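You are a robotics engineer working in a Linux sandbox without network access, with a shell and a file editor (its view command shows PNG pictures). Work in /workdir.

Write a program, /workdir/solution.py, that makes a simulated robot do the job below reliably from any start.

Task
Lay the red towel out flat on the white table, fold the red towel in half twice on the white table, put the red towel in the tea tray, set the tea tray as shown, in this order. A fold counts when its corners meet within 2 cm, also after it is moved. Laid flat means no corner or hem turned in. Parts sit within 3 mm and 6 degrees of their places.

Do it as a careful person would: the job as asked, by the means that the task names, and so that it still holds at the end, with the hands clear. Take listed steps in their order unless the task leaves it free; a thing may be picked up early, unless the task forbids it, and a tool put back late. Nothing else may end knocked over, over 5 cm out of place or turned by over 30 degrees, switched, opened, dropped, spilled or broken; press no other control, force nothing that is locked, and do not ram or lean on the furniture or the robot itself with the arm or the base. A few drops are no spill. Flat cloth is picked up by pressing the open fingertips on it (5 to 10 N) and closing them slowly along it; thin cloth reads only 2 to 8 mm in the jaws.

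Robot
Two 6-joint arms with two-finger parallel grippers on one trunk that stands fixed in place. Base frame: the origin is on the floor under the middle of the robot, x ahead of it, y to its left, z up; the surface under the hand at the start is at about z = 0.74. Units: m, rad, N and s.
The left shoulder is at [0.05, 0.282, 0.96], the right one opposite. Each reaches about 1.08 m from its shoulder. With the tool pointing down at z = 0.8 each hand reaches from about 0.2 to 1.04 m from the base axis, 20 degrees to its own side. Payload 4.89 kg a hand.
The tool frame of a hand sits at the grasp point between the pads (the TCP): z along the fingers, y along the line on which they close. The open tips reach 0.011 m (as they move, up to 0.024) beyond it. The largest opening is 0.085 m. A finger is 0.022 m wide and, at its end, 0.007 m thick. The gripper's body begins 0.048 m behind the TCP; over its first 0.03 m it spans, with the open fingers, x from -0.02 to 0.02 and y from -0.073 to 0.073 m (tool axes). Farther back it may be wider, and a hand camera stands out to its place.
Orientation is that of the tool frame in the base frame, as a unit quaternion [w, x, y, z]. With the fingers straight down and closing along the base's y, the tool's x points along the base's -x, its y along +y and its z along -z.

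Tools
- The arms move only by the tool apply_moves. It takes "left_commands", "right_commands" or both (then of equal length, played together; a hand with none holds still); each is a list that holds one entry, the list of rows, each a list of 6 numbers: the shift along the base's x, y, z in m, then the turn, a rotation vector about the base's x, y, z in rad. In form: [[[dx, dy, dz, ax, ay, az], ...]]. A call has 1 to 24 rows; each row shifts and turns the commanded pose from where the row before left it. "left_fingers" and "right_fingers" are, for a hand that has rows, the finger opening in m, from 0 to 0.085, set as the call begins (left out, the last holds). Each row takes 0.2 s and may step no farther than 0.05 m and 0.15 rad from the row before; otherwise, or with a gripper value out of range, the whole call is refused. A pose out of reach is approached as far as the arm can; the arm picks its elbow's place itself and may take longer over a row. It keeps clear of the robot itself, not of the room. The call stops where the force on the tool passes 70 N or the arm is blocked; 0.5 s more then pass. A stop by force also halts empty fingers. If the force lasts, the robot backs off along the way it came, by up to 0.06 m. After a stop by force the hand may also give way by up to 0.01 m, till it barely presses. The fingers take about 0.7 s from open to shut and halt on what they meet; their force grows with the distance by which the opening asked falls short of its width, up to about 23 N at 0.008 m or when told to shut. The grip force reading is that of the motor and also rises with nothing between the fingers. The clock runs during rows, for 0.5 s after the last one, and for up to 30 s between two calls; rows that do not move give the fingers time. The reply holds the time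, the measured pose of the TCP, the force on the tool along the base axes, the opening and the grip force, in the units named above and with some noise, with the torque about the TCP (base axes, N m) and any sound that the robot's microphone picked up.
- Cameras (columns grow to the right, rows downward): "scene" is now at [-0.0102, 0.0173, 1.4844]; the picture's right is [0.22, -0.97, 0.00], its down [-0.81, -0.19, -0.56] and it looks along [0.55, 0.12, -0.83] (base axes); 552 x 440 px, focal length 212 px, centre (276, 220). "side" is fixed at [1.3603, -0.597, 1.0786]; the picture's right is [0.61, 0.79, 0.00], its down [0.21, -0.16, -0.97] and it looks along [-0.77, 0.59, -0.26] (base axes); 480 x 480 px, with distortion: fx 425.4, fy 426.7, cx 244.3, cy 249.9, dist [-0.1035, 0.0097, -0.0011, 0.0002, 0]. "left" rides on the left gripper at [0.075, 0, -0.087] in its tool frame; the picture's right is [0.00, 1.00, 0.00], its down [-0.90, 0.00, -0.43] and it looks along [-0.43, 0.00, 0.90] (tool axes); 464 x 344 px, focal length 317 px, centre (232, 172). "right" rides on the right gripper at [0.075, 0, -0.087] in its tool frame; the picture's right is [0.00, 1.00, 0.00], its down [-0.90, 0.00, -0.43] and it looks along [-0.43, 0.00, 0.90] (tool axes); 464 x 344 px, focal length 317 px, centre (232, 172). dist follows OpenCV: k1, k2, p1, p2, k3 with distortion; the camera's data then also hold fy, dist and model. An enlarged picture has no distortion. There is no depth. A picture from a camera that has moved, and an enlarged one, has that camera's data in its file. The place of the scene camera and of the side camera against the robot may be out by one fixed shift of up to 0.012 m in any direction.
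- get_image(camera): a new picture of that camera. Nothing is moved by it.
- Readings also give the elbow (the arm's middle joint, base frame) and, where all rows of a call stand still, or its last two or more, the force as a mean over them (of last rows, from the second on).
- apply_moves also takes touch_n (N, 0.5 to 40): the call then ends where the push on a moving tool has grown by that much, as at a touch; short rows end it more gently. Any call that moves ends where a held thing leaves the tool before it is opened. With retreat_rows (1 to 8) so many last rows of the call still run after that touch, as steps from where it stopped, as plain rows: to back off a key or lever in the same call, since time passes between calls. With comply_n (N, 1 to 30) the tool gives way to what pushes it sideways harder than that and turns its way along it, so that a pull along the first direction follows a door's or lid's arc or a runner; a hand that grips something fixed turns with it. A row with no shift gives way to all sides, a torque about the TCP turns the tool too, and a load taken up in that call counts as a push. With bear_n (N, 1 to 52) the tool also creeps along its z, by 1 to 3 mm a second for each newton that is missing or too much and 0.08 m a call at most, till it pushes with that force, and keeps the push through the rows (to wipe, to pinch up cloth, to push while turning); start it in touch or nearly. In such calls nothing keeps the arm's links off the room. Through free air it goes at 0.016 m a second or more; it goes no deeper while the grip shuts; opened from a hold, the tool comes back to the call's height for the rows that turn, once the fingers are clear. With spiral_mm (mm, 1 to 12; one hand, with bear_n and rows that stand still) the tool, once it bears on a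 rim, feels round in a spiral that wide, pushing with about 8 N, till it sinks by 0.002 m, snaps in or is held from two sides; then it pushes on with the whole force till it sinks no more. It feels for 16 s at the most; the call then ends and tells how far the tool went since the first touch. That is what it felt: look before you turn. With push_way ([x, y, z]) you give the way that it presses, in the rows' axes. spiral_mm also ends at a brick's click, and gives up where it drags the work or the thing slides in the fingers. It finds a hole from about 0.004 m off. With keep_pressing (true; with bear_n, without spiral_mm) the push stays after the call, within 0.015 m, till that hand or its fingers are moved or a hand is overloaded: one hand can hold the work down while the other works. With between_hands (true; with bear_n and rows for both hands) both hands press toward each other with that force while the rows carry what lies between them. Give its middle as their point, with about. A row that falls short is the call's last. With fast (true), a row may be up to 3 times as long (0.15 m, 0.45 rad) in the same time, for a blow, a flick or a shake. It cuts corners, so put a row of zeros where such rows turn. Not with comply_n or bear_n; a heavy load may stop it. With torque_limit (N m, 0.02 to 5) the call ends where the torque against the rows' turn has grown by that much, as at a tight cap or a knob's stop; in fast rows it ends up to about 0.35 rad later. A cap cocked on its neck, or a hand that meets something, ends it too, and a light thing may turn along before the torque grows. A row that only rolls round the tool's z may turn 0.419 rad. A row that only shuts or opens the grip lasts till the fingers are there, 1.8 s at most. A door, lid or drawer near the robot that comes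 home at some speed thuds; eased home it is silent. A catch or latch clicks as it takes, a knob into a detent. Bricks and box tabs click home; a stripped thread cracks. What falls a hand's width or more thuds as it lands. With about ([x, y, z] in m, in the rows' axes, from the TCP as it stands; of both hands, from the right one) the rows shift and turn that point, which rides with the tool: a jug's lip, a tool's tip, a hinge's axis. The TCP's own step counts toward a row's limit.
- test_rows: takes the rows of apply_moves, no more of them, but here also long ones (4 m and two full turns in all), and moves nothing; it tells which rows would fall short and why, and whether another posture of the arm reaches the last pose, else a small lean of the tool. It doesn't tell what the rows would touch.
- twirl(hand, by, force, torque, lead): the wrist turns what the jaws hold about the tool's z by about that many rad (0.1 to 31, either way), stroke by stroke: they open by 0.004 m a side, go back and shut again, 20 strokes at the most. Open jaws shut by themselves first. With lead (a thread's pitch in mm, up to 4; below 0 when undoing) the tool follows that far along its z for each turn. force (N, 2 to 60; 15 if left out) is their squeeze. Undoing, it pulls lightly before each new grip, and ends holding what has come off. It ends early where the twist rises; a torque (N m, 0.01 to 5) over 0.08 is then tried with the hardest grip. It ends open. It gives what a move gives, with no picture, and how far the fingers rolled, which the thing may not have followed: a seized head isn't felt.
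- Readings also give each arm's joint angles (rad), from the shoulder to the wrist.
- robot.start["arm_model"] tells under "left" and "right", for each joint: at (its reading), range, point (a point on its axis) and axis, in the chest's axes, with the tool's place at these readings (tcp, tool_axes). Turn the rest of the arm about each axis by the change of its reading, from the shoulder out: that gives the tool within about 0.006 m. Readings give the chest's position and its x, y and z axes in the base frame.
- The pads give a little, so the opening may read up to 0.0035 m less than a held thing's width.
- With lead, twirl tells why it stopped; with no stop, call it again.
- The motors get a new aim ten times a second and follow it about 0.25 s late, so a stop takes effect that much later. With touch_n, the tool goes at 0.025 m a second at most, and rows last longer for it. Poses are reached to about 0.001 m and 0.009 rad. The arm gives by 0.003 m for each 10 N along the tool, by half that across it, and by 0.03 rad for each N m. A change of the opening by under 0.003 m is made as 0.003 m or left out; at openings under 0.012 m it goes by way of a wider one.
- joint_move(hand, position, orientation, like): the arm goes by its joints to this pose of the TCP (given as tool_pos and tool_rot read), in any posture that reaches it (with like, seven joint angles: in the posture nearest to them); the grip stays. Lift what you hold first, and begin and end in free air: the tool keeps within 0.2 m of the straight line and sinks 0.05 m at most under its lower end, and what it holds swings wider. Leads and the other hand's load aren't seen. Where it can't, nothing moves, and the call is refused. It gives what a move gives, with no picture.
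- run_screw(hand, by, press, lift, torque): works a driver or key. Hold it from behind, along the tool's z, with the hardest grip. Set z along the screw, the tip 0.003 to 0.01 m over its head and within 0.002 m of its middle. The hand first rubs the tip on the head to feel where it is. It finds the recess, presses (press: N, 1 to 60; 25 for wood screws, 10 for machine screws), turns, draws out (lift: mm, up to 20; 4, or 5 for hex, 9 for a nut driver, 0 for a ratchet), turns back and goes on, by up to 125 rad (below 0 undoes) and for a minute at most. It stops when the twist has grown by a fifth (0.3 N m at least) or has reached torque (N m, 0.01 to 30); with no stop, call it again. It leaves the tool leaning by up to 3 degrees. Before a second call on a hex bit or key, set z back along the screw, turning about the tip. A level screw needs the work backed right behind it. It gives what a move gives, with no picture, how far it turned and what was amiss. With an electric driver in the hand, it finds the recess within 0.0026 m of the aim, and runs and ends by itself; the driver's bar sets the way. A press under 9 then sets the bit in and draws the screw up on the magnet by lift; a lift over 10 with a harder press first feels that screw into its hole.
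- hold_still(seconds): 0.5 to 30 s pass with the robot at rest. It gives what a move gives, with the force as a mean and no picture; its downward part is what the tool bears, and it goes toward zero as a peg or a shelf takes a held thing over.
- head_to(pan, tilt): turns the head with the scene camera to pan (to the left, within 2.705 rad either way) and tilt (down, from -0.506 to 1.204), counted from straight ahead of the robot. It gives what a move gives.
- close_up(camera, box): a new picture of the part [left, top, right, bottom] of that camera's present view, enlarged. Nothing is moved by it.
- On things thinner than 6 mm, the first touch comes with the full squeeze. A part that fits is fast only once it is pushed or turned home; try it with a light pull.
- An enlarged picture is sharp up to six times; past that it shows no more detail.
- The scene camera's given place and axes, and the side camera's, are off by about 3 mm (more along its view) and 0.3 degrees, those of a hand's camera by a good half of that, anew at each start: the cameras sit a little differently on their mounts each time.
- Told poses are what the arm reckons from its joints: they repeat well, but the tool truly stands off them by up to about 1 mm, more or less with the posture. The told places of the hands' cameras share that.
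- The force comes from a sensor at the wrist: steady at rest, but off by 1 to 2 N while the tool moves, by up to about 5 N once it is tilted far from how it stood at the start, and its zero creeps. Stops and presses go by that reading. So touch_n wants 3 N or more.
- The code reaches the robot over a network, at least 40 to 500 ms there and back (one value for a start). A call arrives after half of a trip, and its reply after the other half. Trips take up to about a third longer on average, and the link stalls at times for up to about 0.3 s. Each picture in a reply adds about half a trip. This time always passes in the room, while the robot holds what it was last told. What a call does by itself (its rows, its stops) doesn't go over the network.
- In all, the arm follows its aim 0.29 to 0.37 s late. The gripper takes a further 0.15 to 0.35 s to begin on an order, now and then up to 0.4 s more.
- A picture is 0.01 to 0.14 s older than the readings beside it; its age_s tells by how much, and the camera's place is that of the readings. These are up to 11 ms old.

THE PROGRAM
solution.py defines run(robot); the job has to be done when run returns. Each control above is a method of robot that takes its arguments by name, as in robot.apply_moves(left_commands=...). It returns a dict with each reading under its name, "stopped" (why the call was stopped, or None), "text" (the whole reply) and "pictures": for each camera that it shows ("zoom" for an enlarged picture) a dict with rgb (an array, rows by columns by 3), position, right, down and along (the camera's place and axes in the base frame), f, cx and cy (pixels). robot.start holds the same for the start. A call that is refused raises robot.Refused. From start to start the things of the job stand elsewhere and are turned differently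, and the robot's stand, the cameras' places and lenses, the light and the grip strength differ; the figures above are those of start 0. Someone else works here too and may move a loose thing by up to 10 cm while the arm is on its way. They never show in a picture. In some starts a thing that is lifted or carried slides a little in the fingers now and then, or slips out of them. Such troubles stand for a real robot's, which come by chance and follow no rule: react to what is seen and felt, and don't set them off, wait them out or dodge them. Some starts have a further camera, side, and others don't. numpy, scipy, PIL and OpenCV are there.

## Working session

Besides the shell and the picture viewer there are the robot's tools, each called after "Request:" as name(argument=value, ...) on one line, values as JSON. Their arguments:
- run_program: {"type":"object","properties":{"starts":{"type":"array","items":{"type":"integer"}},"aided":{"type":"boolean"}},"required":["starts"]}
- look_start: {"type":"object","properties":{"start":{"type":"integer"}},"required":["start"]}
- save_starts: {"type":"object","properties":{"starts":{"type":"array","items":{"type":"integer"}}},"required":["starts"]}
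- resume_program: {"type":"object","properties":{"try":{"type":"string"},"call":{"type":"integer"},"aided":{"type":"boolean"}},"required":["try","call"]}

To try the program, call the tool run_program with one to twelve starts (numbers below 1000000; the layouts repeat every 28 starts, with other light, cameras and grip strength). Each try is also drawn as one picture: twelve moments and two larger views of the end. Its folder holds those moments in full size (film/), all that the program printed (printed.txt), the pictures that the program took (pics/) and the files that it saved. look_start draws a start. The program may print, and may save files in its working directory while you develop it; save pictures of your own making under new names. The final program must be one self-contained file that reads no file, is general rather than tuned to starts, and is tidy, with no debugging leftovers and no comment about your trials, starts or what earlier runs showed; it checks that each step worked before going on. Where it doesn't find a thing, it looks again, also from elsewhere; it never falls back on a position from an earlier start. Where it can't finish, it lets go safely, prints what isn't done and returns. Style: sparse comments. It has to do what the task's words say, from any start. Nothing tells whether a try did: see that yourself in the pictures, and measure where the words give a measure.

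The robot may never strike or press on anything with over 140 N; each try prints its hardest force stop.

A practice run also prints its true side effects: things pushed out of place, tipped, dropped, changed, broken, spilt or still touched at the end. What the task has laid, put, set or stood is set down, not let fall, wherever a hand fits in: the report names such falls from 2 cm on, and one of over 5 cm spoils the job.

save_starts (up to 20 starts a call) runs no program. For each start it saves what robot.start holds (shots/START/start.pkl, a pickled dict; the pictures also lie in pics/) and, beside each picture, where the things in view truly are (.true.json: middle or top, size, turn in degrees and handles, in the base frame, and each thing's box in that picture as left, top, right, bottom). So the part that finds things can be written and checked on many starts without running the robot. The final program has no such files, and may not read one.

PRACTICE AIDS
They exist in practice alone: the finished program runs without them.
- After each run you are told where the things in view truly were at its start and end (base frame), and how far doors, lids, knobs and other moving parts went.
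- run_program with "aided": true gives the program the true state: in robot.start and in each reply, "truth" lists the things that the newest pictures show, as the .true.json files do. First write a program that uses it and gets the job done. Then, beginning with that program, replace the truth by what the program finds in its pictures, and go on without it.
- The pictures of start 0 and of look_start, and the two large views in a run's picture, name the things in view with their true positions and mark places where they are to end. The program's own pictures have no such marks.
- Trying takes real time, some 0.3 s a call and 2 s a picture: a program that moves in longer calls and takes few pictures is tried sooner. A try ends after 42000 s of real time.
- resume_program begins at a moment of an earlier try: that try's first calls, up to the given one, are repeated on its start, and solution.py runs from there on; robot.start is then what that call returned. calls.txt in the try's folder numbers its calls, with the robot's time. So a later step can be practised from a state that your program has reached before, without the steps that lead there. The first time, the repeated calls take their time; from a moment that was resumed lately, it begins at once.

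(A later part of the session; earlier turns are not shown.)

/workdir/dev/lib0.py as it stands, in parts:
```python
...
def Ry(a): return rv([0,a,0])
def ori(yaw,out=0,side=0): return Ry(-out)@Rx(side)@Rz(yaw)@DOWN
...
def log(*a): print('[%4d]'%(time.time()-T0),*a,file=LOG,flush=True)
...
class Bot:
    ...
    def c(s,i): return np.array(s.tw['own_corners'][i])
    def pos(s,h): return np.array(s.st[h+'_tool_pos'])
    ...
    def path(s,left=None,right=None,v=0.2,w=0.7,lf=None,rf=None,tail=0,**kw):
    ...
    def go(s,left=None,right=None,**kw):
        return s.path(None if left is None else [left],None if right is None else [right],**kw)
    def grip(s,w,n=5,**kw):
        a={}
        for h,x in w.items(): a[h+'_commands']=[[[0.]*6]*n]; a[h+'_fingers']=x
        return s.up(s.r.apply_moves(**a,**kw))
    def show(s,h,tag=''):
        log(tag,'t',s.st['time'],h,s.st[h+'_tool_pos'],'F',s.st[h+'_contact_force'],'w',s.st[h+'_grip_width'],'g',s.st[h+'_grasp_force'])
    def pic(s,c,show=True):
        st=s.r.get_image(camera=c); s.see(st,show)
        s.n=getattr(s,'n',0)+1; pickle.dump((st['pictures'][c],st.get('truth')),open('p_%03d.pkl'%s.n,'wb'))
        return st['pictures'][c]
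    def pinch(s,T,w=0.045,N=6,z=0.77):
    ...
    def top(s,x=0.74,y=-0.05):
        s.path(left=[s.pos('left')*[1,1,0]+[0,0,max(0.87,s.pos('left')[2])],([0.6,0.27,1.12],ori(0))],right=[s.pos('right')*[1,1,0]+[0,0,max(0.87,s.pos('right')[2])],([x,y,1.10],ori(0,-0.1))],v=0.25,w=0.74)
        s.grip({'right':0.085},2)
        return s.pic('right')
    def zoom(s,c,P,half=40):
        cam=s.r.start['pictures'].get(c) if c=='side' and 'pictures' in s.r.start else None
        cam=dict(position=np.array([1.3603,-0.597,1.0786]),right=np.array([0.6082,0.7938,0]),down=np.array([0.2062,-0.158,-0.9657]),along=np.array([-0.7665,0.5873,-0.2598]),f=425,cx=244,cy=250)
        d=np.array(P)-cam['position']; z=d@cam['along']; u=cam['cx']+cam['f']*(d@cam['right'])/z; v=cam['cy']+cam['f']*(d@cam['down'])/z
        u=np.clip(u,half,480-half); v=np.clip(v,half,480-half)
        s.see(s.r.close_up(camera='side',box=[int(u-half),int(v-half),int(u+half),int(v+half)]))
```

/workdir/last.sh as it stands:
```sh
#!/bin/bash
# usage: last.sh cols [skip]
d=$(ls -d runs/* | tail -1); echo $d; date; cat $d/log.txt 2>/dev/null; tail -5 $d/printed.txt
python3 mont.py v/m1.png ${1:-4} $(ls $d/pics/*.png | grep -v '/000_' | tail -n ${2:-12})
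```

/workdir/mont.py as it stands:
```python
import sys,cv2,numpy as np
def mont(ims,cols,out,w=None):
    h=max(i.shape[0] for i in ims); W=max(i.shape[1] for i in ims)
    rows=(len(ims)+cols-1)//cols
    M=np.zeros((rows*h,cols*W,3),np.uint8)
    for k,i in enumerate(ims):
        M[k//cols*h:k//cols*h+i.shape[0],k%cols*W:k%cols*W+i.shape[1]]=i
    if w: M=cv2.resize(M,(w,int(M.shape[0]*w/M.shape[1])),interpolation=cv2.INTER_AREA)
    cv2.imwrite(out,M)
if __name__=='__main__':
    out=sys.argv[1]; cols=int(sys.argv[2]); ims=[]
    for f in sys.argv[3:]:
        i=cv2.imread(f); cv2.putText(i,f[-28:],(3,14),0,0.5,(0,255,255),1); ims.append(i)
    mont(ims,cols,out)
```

Request:
resume_program(try="runs/012_start0", call=63, aided=true)

```text
start 0: the program crashed; ended at 109 s after 8 calls; force stops 0; side effects: tt towel is still touched; picture: runs/013_start0/film.png
truly, at the start (base frame, m): red towel middle [0.93, -0.049, 0.768], its own corners [[0.955, -0.044, 0.741], [1.036, -0.049, 0.741], [0.87, -0.022, 0.755], [0.772, -0.105, 0.743]], 17% lying open; white table top [0.87, 0.085, 0.74], turned 0.0 degrees; tea tray top [0.395, -0.138, 0.744], turned 0.0 degrees; glass holder middle [0.287, 0.107, 0.755], turned 26.0 degrees; gold-rimmed tea glass middle [0.281, 0.184, 0.78], turned -85.0 degrees; glass holder middle [0.367, 0.111, 0.755], turned -7.0 degrees; gold-rimmed tea glass middle [0.378, 0.196, 0.78], turned -30.0 degrees; glass holder middle [0.515, 0.098, 0.755], turned 3.0 degrees; gold-rimmed tea glass middle [0.469, 0.184, 0.78], turned 67.0 degrees; sugar shaker middle [0.591, 0.19, 0.772], turned -4.0 degrees; tea tray leaflet middle [0.44, 0.344, 0.873], turned 0.0 degrees; tea tray middle [0.395, -0.095, 0.752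], turned 0.0 degrees; upholstery button middle [0.52, 0.5, 0.806], turned 90.0 degrees; button press lever middle [0.375, 0.582, 1.125], turned to -0.0 degrees (shut 0.0, open 80.0); upholstery button middle [0.52, 0.545, 0.806], turned 90.0 degrees; button press ram middle [0.36, 0.55, 0.896], slid to 0.0 (shut 0.0, open 0.042)
truly, at the end (base frame, m): red towel middle [0.9, -0.028, 0.747], its own corners [[0.985, 0.183, 0.744], [0.795, 0.174, 0.777], [0.738, -0.237, 0.741], [1.037, -0.241, 0.75]], 81% lying open; white table top [0.87, 0.085, 0.74], turned 0.0 degrees; tea tray top [0.395, -0.138, 0.744], turned 0.0 degrees; glass holder middle [0.287, 0.107, 0.755], turned 26.0 degrees; gold-rimmed tea glass middle [0.281, 0.184, 0.78], turned -85.0 degrees; glass holder middle [0.367, 0.111, 0.755], turned -7.0 degrees; gold-rimmed tea glass middle [0.378, 0.196, 0.78], turned -30.0 degrees; glass holder middle [0.515, 0.098, 0.755], turned 3.0 degrees; gold-rimmed tea glass middle [0.469, 0.184, 0.78], turned 67.0 degrees; sugar shaker middle [0.591, 0.19, 0.772], turned -4.0 degrees; tea tray leaflet middle [0.44, 0.344, 0.873], turned 0.0 degrees; tea tray middle [0.395, -0.095, 0.752], turned 0.0 degrees; fixings tray middle [0.66, 0.57, 0.82], turned 90.0 degrees; upholstery button middle [0.52, 0.5, 0.806], turned 90.0 degrees
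truly, parts that move: button press lever turns from 0 (shut) to 80 (open) degrees: -0 at the start, -0 to -0 on the way, -0 at the end; button press ram slides from 0 (shut) to 42 (open) mm: 0 at the start, 0 to 0 on the way, 0 at the end
Traceback (most recent call last):
  File "solution.py", line 106, in run
    b.path(left=[([0.80,0.16,0.85],ori(-1.2,0,0.2)),([0.9,yl,1.02],ori(-0.8,0.4,0.1)),([1.0,yl,1.07],ori(-0.8,0.75,0.1))],right=[([0.78,yr,0.85],ori(0,0.1)),([0.9,yr,1.02],ori(0,0.5)),([1.0,yr,1.07],ori(0,0.75))],v=0.15,tail=2)
    ~~~~~~^^^^^^^^^^^^^^^^^^^^^^^^^^^^^^^^^^^^^^^^^^^^^^^^^^^^^^^^^^^^^^^^^^^^^^^^^^^^^^^^^^^^^^^^^^^^^^^^^^^^^^^^^^^^^^^^^^^^^^^^^^^^^^^^^^^^^^^^^^^^^^^^^^^^^^^^^^^^^^^^^^^^^^^^^^^^^^^^^^^^^^^^^^^^^^^^^^^^^^^^^^^^^^^^^^^^^^^^^
  File "solution.py", line 65, in path
    if np.linalg.norm(e)>0.04 and not kw: raise RuntimeError('off')
                                          ^^^^^^^^^^^^^^^^^^^^^^^^^
RuntimeError: off
```

```bash
cd /workdir; ./last.sh 4 10; tail -1 $(ls -d runs/* | tail -1)/calls.txt
```

```text
runs/013_start0
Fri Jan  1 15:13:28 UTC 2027
[  56]    towel [[0.985, 0.183, 0.744], [0.815, 0.197, 0.741], [0.737, -0.241, 0.741], [1.038, -0.239, 0.75]] 0.769 0.82 {}
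[  66] bear t 104.7 right [0.7508, -0.217, 0.765] F [-1.4, -0.3, 5.8] w 0.0304 g 0.3
[  66] bear t 104.7 left [0.8153, 0.1724, 0.7671] F [-1.1, -0.3, 5.0] w 0.03 g 0.1
[  74] shut t 107.0 right [0.7508, -0.217, 0.7655] F [1.7, 0.2, 5.3] w 0.0 g 19.0
[  74] shut t 107.0 left [0.8154, 0.1724, 0.7676] F [-1.1, 0.7, 3.6] w 0.002 g 22.7
[  76]    towel [[0.985, 0.183, 0.744], [0.809, 0.196, 0.741], [0.737, -0.233, 0.745], [1.037, -0.241, 0.75]] 0.769 0.79 {}
[  77]    towel [[0.985, 0.183, 0.744], [0.809, 0.196, 0.741], [0.737, -0.233, 0.745], [1.037, -0.241, 0.75]] 0.769 0.79 {}
[  82] stopped stopped in row 3 (right hand): the held thing left the tool; the commanded pose is now the measured one
[  82]   OFF left [-0.195  0.005 -0.253] 0.7726223225138177
    ~~~~~~^^^^^^^^^^^^^^^^^^^^^^^^^^^^^^^^^^^^^^^^^^^^^^^^^^^^^^^^^^^^^^^^^^^^^^^^^^^^^^^^^^^^^^^^^^^^^^^^^^^^^^^^^^^^^^^^^^^^^^^^^^^^^^^^^^^^^^^^^^^^^^^^^^^^^^^^^^^^^^^^^^^^^^^^^^^^^^^^^^^^^^^^^^^^^^^^^^^^^^^^^^^^^^^^^^^^^^^^^
  File "solution.py", line 65, in path
    if np.linalg.norm(e)>0.04 and not kw: raise RuntimeError('off')
                                          ^^^^^^^^^^^^^^^^^^^^^^^^^
RuntimeError: off
71 108.7 s apply_moves
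```

View /workdir/v/m1.png

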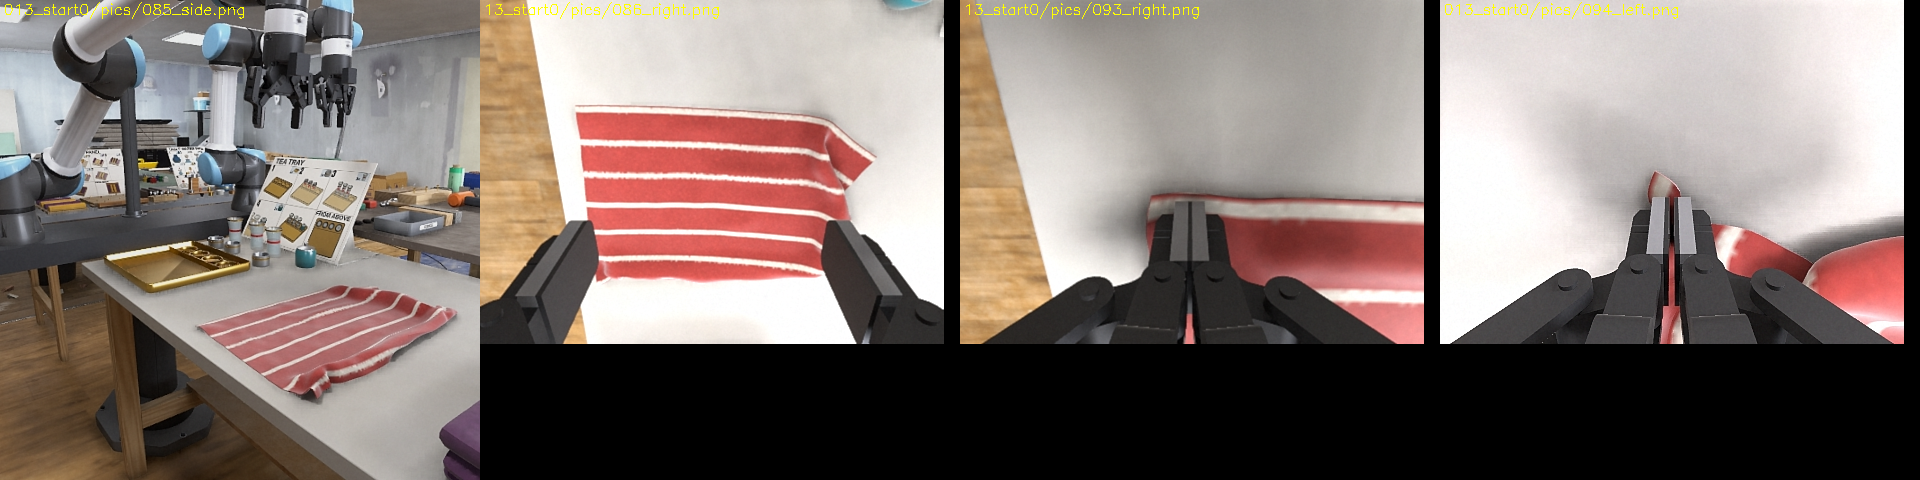

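```bash
cd /workdir; sed -i 's/if np.linalg.norm(e)>0.04 and not kw: raise/if np.linalg.norm(e)>0.04 and not kw and not st["stopped"]: raise/' dev/lib0.py; cat > dev/e5.py <<'E'
def run(robot):
    b=Bot(robot); b.pic('right')
    b.go(right=([0.75,-0.22,0.85],ori(0.78)))
    for name,off,yaw,w in [('bis',(0.016,0.016),0.785,0.035),('bis',(0.021,0.021),0.785,0.045),('b',(0.012,0.02),1.57,0.04),('c',(0.012,0.022),0.,0.045),('b2',(0.022,0.02),1.57,0.04)]:
        c2=b.c(2)[:2]; log('=====',name,off,yaw,w,c2)
        b.path(right=[([*(c2+off),0.785],ori(yaw)),[*(c2+off),0.768]],rf=w)
        b.grip({'right':w},4,bear_n=6); b.show('right')
        b.grip({'right':0.0},3,bear_n=6); b.show('right')
        p=b.pos('right')
        b.go(right=p+[0,0,0.05]); b.show('right')
        b.zoom('side',p+[0,0,0.02],30)
        b.go(right=p+[0,0,0.004])
        b.grip({'right':w},4)
        b.go(right=p+[0,0,0.06]);b.pic('right')
E
cat dev/lib0.py dev/e5.py > solution.py
```

```text
(no output)
```

Request:
resume_program(try="runs/012_start0", call=63, aided=true)

```text
start 0: the program ran to its end; ended at 168 s after 47 calls; force stops 0; side effects: none; picture: runs/014_start0/film.png
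truly, at the start (base frame, m): red towel middle [0.93, -0.049, 0.768], its own corners [[0.955, -0.044, 0.741], [1.036, -0.049, 0.741], [0.87, -0.022, 0.755], [0.772, -0.105, 0.743]], 17% lying open; white table top [0.87, 0.085, 0.74], turned 0.0 degrees; tea tray top [0.395, -0.138, 0.744], turned 0.0 degrees; glass holder middle [0.287, 0.107, 0.755], turned 26.0 degrees; gold-rimmed tea glass middle [0.281, 0.184, 0.78], turned -85.0 degrees; glass holder middle [0.367, 0.111, 0.755], turned -7.0 degrees; gold-rimmed tea glass middle [0.378, 0.196, 0.78], turned -30.0 degrees; glass holder middle [0.515, 0.098, 0.755], turned 3.0 degrees; gold-rimmed tea glass middle [0.469, 0.184, 0.78], turned 67.0 degrees; sugar shaker middle [0.591, 0.19, 0.772], turned -4.0 degrees; tea tray leaflet middle [0.44, 0.344, 0.873], turned 0.0 degrees; tea tray middle [0.395, -0.095, 0.752], turned 0.0 degrees; upholstery button middle [0.52, 0.5, 0.806], turned 90.0 degrees; button press lever middle [0.375, 0.582, 1.125], turned to -0.0 degrees (shut 0.0, open 80.0); upholstery button middle [0.52, 0.545, 0.806], turned 90.0 degrees; button press ram middle [0.36, 0.55, 0.896], slid to 0.0 (shut 0.0, open 0.042)
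truly, at the end (base frame, m): red towel middle [0.889, -0.052, 0.744], its own corners [[0.975, 0.172, 0.742], [0.772, 0.153, 0.741], [0.762, -0.29, 0.744], [1.006, -0.26, 0.744]], 78% lying open; white table top [0.87, 0.085, 0.74], turned 0.0 degrees; tea tray top [0.395, -0.138, 0.744], turned 0.0 degrees; glass holder middle [0.287, 0.107, 0.755], turned 26.0 degrees; gold-rimmed tea glass middle [0.281, 0.184, 0.78], turned -85.0 degrees; glass holder middle [0.367, 0.111, 0.755], turned -7.0 degrees; gold-rimmed tea glass middle [0.378, 0.196, 0.78], turned -30.0 degrees; glass holder middle [0.515, 0.098, 0.755], turned 3.0 degrees; gold-rimmed tea glass middle [0.469, 0.184, 0.78], turned 67.0 degrees; sugar shaker middle [0.591, 0.19, 0.772], turned -4.0 degrees; tea tray leaflet middle [0.44, 0.344, 0.873], turned 0.0 degrees; button press lever middle [0.375, 0.582, 1.125], turned to -0.0 degrees (shut 0.0, open 80.0); upholstery button middle [0.52, 0.5, 0.806], turned 90.0 degrees; hex nut middle [0.64, 0.543, 0.809], turned 90.0 degrees; hex nut middle [0.686, 0.545, 0.809], turned 92.0 degrees; upholstery button middle [0.52, 0.545, 0.806], turned 90.0 degrees
truly, parts that move: button press lever turns from 0 (shut) to 80 (open) degrees: -0 at the start, -0 to -0 on the way, -0 at the end; button press ram slides from 0 (shut) to 42 (open) mm: 0 at the start, 0 to 0 on the way, 0 at the end
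```

```bash
cd /workdir; d=$(ls -d runs/* | tail -1); cat $d/log.txt | cut -c1-170; python3 - <<E
import cv2,glob
from mont import mont
fs=sorted(glob.glob('$d/pics/*.png'))[-10:]
ims=[cv2.resize(cv2.imread(f),(360,300)) for f in fs[0::2]+fs[1::2]]
mont(ims,5,'v/m1.png')
E
```

```text
[   0]    towel [[0.985, 0.183, 0.744], [0.815, 0.197, 0.741], [0.737, -0.241, 0.741], [1.038, -0.239, 0.75]] 0.769 0.82 {}
[   2] ===== bis (0.016, 0.016) 0.785 0.035 [ 0.737 -0.241]
[   9]  t 103.8 right [0.7535, -0.2245, 0.7644] F [-2.4, -0.8, 8.2] w 0.0356 g 0.3
[  20]  t 106.4 right [0.7534, -0.2241, 0.7655] F [-0.5, -0.7, 6.1] w 0.002 g 23.3
[  25]  t 107.6 right [0.7529, -0.2242, 0.8117] F [0.0, -0.1, -0.1] w 0.0024 g 22.7
[  26]    towel [[0.985, 0.183, 0.743], [0.806, 0.187, 0.741], [0.737, -0.241, 0.798], [1.028, -0.251, 0.741]] 0.798 0.81 {}
[  37]    towel [[0.985, 0.183, 0.743], [0.806, 0.188, 0.741], [0.735, -0.244, 0.758], [1.028, -0.251, 0.741]] 0.766 0.81 {}
[  37] ===== bis (0.021, 0.021) 0.785 0.045 [ 0.735 -0.244]
[  42]  t 115.6 right [0.757, -0.2235, 0.7627] F [-2.3, -1.4, 10.1] w 0.046 g 1.5
[  65]  t 121.8 right [0.7567, -0.2228, 0.7655] F [0.5, 0.3, 6.0] w 0.0028 g 7.3
[  70]  t 123.0 right [0.756, -0.2229, 0.8124] F [0.1, 0.0, -0.3] w 0.0028 g 6.6
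[  71]    towel [[0.985, 0.182, 0.743], [0.795, 0.177, 0.741], [0.736, -0.243, 0.814], [1.005, -0.261, 0.746]] 0.814 0.78 {}
[  86]    towel [[0.985, 0.182, 0.744], [0.795, 0.177, 0.741], [0.757, -0.266, 0.749], [1.005, -0.261, 0.746]] 0.77 0.79 {}
[  86] ===== b (0.012, 0.02) 1.57 0.04 [ 0.757 -0.266]
[  89]  t 132.0 right [0.77, -0.2461, 0.7623] F [-2.2, -0.7, 7.9] w 0.0408 g 1.2
[  96]  t 134.4 right [0.7707, -0.246, 0.764] F [1.2, -0.1, 5.6] w 0.0024 g 22.6
[ 101]  t 135.6 right [0.7698, -0.2461, 0.8105] F [-0.1, 0.0, -0.9] w 0.0024 g 23.1
[ 102]    towel [[0.985, 0.18, 0.743], [0.79, 0.172, 0.741], [0.769, -0.266, 0.796], [1.005, -0.261, 0.746]] 0.813 0.78 {}
[ 112]    towel [[0.985, 0.18, 0.743], [0.79, 0.173, 0.741], [0.766, -0.271, 0.747], [1.005, -0.261, 0.746]] 0.773 0.79 {}
[ 112] ===== c (0.012, 0.022) 0.0 0.045 [ 0.766 -0.271]
[ 122]  t 145.8 right [0.7782, -0.2493, 0.7644] F [-0.8, -0.4, 6.1] w 0.0456 g 1.0
[ 131]  t 148.2 right [0.7785, -0.2498, 0.7672] F [0.1, -1.2, 4.5] w 0.0024 g 22.7
[ 135]  t 149.4 right [0.7781, -0.2495, 0.8141] F [-0.4, -0.5, -0.9] w 0.0024 g 22.8
[ 136]    towel [[0.977, 0.173, 0.742], [0.774, 0.157, 0.741], [0.753, -0.251, 0.812], [1.006, -0.26, 0.744]] 0.812 0.78 {}
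[ 152]    towel [[0.977, 0.173, 0.742], [0.774, 0.157, 0.741], [0.761, -0.289, 0.746], [1.006, -0.26, 0.744]] 0.763 0.78 {}
[ 152] ===== b2 (0.022, 0.02) 1.57 0.04 [ 0.761 -0.289]
[ 160]  t 159.6 right [0.7832, -0.269, 0.7645] F [-0.2, 0.5, 6.4] w 0.0404 g 1.3
[ 170]  t 161.8 right [0.7842, -0.2685, 0.7664] F [1.3, 0.8, 6.3] w 0.0016 g 23.1
[ 174]  t 163.0 right [0.7828, -0.2691, 0.8135] F [0.2, -0.3, -0.2] w 0.0016 g 22.8
[ 175]    towel [[0.975, 0.172, 0.742], [0.772, 0.153, 0.741], [0.777, -0.287, 0.779], [1.006, -0.26, 0.744]] 0.8 0.77 {}
[ 189]    towel [[0.975, 0.172, 0.742], [0.772, 0.153, 0.741], [0.762, -0.29, 0.744], [1.006, -0.26, 0.744]] 0.764 0.78 {}
```

View /workdir/v/m1.png

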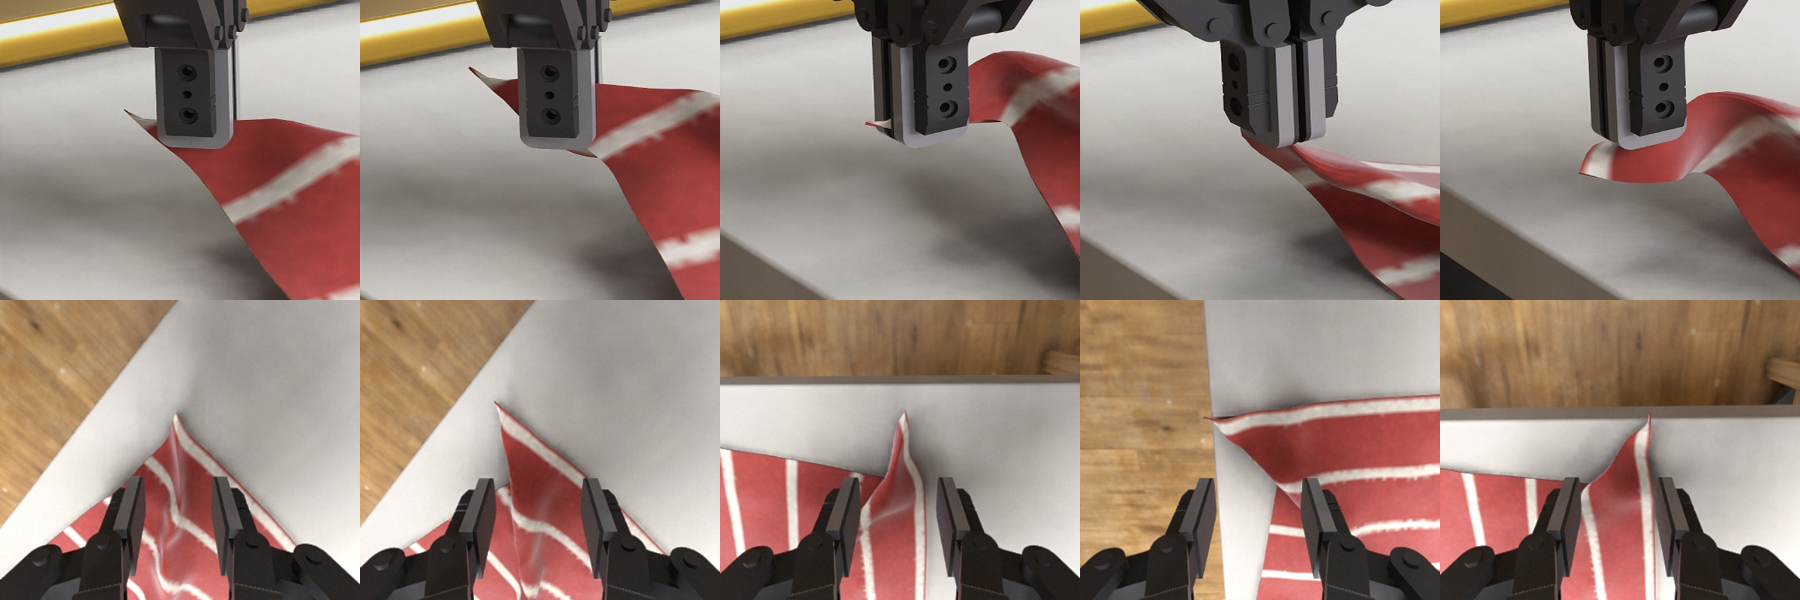

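```bash
cd /workdir; cat > dev/e5.py <<'E'
def run(robot):
    b=Bot(robot); b.pic('right')
    c2=b.c(2)[:2]; c1=b.c(1)[:2]
    b.go(right=([0.75,-0.22,0.9],ori(0.785)),left=([0.8,0.17,0.95],ori(-1.57,0,0.2)),rf=0.035,lf=0.035)
    b.pinch({'right':(c2+[0.016,0.016],ori(0.785)),'left':(c1+[0,-0.023],ori(-1.57,0,0.2))},w=0.035,N=6)
    yl,yr=0.170,-0.243
    b.path(left=[([0.80,0.16,0.85],ori(-1.2,0,0.2)),([0.9,yl,1.02],ori(-0.8,0.4,0.1)),([1.0,yl,1.08],ori(-0.8,0.75,0.1))],right=[([0.78,yr,0.85],ori(0.785,0.1)),([0.9,yr,1.02],ori(0.785,0.5)),([1.0,yr,1.08],ori(0.785,0.75))],v=0.15,tail=2)
    b.pic('side');b.show('left');b.show('right')
    P=[(0.97,1.02,0.6),(0.87,0.91,0.45),(0.77,0.81,0.2),(0.70,0.772,0.0)]
    b.path(left=[([x,yl,z],ori(-0.8,t,0.0)@Ry(0.25)) for x,z,t in P],right=[([x,yr,z],ori(0.785,t)) for x,z,t in P],v=0.12)
    b.pic('side');b.show('left');b.show('right');b.pic('right');b.pic('left')
    b.grip({'left':0.0,'right':0.0},4,bear_n=4);b.show('left');b.show('right')
    b.grip({'left':0.045,'right':0.045},5,bear_n=4);b.show('left');b.show('right')
    b.go(left=b.pos('left')+[0,0,0.06],right=b.pos('right')+[0,0,0.06])
    b.pic('right');b.pic('left')
    b.top(); b.pic('side')
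E
cat dev/lib0.py dev/e5.py > solution.py
```

```text
(no output)
```

Request:
resume_program(try="runs/012_start0", call=63, aided=true)

```text
start 0: the program ran to its end; ended at 129 s after 20 calls; force stops 0; side effects: none; picture: runs/015_start0/film.png
truly, at the start (base frame, m): red towel middle [0.93, -0.049, 0.768], its own corners [[0.955, -0.044, 0.741], [1.036, -0.049, 0.741], [0.87, -0.022, 0.755], [0.772, -0.105, 0.743]], 17% lying open; white table top [0.87, 0.085, 0.74], turned 0.0 degrees; tea tray top [0.395, -0.138, 0.744], turned 0.0 degrees; glass holder middle [0.287, 0.107, 0.755], turned 26.0 degrees; gold-rimmed tea glass middle [0.281, 0.184, 0.78], turned -85.0 degrees; glass holder middle [0.367, 0.111, 0.755], turned -7.0 degrees; gold-rimmed tea glass middle [0.378, 0.196, 0.78], turned -30.0 degrees; glass holder middle [0.515, 0.098, 0.755], turned 3.0 degrees; gold-rimmed tea glass middle [0.469, 0.184, 0.78], turned 67.0 degrees; sugar shaker middle [0.591, 0.19, 0.772], turned -4.0 degrees; tea tray leaflet middle [0.44, 0.344, 0.873], turned 0.0 degrees; tea tray middle [0.395, -0.095, 0.752], turned 0.0 degrees; upholstery button middle [0.52, 0.5, 0.806], turned 90.0 degrees; button press lever middle [0.375, 0.582, 1.125], turned to -0.0 degrees (shut 0.0, open 80.0); upholstery button middle [0.52, 0.545, 0.806], turned 90.0 degrees; button press ram middle [0.36, 0.55, 0.896], slid to 0.0 (shut 0.0, open 0.042)
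truly, at the end (base frame, m): red towel middle [0.838, -0.032, 0.742], its own corners [[0.955, 0.192, 0.741], [0.682, 0.19, 0.741], [0.682, -0.257, 0.745], [0.981, -0.242, 0.756]], 94% lying open; white table top [0.87, 0.085, 0.74], turned 0.0 degrees; tea tray top [0.395, -0.138, 0.744], turned 0.0 degrees; glass holder middle [0.287, 0.107, 0.755], turned 26.0 degrees; gold-rimmed tea glass middle [0.281, 0.184, 0.78], turned -85.0 degrees; glass holder middle [0.367, 0.111, 0.755], turned -7.0 degrees; gold-rimmed tea glass middle [0.378, 0.196, 0.78], turned -30.0 degrees; glass holder middle [0.515, 0.098, 0.755], turned 3.0 degrees; gold-rimmed tea glass middle [0.469, 0.184, 0.78], turned 67.0 degrees; sugar shaker middle [0.591, 0.19, 0.772], turned -4.0 degrees; tea tray leaflet middle [0.44, 0.344, 0.873], turned 0.0 degrees; button press lever middle [0.375, 0.582, 1.125], turned to -0.0 degrees (shut 0.0, open 80.0); upholstery button middle [0.52, 0.5, 0.806], turned 90.0 degrees; upholstery button middle [0.52, 0.545, 0.806], turned 90.0 degrees; button press ram middle [0.36, 0.55, 0.896], slid to 0.0 (shut 0.0, open 0.042); fixings tray middle [0.66, 0.57, 0.82], turned 90.0 degrees
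truly, parts that move: button press lever turns from 0 (shut) to 80 (open) degrees: -0 at the start, -0 to -0 on the way, -0 at the end; button press ram slides from 0 (shut) to 42 (open) mm: 0 at the start, 0 to 0 on the way, 0 at the end
```

```bash
cd /workdir; ./last.sh 4 8; tail -1 $(ls -d runs/* | tail -1)/calls.txt
```

```text
runs/015_start0
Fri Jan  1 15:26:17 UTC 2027
[   0]    towel [[0.985, 0.183, 0.744], [0.815, 0.197, 0.741], [0.737, -0.241, 0.741], [1.038, -0.239, 0.75]] 0.769 0.82 {}
[   9] bear t 104.7 right [0.7528, -0.225, 0.7644] F [-1.6, -0.4, 6.3] w 0.0348 g 0.2
[   9] bear t 104.7 left [0.815, 0.1743, 0.7661] F [-0.7, -0.3, 6.4] w 0.0352 g 1.1
[  17] shut t 106.8 right [0.7534, -0.2247, 0.7657] F [1.2, 0.0, 7.3] w 0.0024 g 23.2
[  17] shut t 106.8 left [0.8145, 0.1745, 0.7669] F [-0.6, -0.2, 5.3] w 0.002 g 22.7
[  36]    towel [[0.993, 0.188, 0.806], [1.007, 0.184, 1.054], [0.997, -0.26, 1.056], [1.025, -0.253, 0.802]] 1.082 0.11 {}
[  36]  t 111.0 left [1.0008, 0.1701, 1.0776] F [-1.8, -1.4, -0.5] w 0.0024 g 22.9
[  36]  t 111.0 right [0.9993, -0.2424, 1.0771] F [0.3, 1.8, 1.2] w 0.002 g 22.8
[  56]    towel [[0.956, 0.192, 0.741], [0.685, 0.185, 0.753], [0.684, -0.26, 0.757], [0.979, -0.245, 0.75]] 0.762 0.88 {}
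[  56]  t 116.0 left [0.7004, 0.1692, 0.7721] F [0.3, -2.5, -0.2] w 0.002 g 22.7
[  56]  t 116.0 right [0.7001, -0.2433, 0.7714] F [0.7, 2.5, 0.0] w 0.0024 g 23.4
[  57]    towel [[0.956, 0.192, 0.741], [0.685, 0.185, 0.753], [0.684, -0.261, 0.757], [0.979, -0.245, 0.75]] 0.762 0.88 {}
[  58]    towel [[0.956, 0.192, 0.741], [0.685, 0.185, 0.753], [0.684, -0.261, 0.757], [0.979, -0.245, 0.75]] 0.762 0.88 {}
[  66]  t 118.4 left [0.6995, 0.1703, 0.7682] F [-0.8, -4.3, 4.8] w 0.002 g 22.9
[  66]  t 118.4 right [0.7, -0.2428, 0.7664] F [0.1, 3.2, 1.6] w 0.0024 g 21.9
[  75]  t 120.8 left [0.6985, 0.1719, 0.7654] F [-0.6, 0.9, 4.4] w 0.0448 g 0.7
[  75]  t 120.8 right [0.6997, -0.2437, 0.7631] F [-1.2, -0.8, 5.8] w 0.046 g 1.1
[  78]    towel [[0.955, 0.192, 0.741], [0.682, 0.19, 0.741], [0.682, -0.257, 0.745], [0.981, -0.242, 0.756]] 0.765 0.94 {}
[  79]    towel [[0.955, 0.192, 0.741], [0.682, 0.19, 0.741], [0.682, -0.257, 0.745], [0.981, -0.242, 0.756]] 0.765 0.94 {}
[  84]    towel [[0.955, 0.192, 0.741], [0.682, 0.19, 0.741], [0.682, -0.257, 0.745], [0.981, -0.242, 0.756]] 0.765 0.94 {}
[  84]    towel [[0.955, 0.192, 0.741], [0.682, 0.19, 0.741], [0.682, -0.257, 0.745], [0.981, -0.242, 0.756]] 0.765 0.94 {}
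83 129.2 s get_image
```

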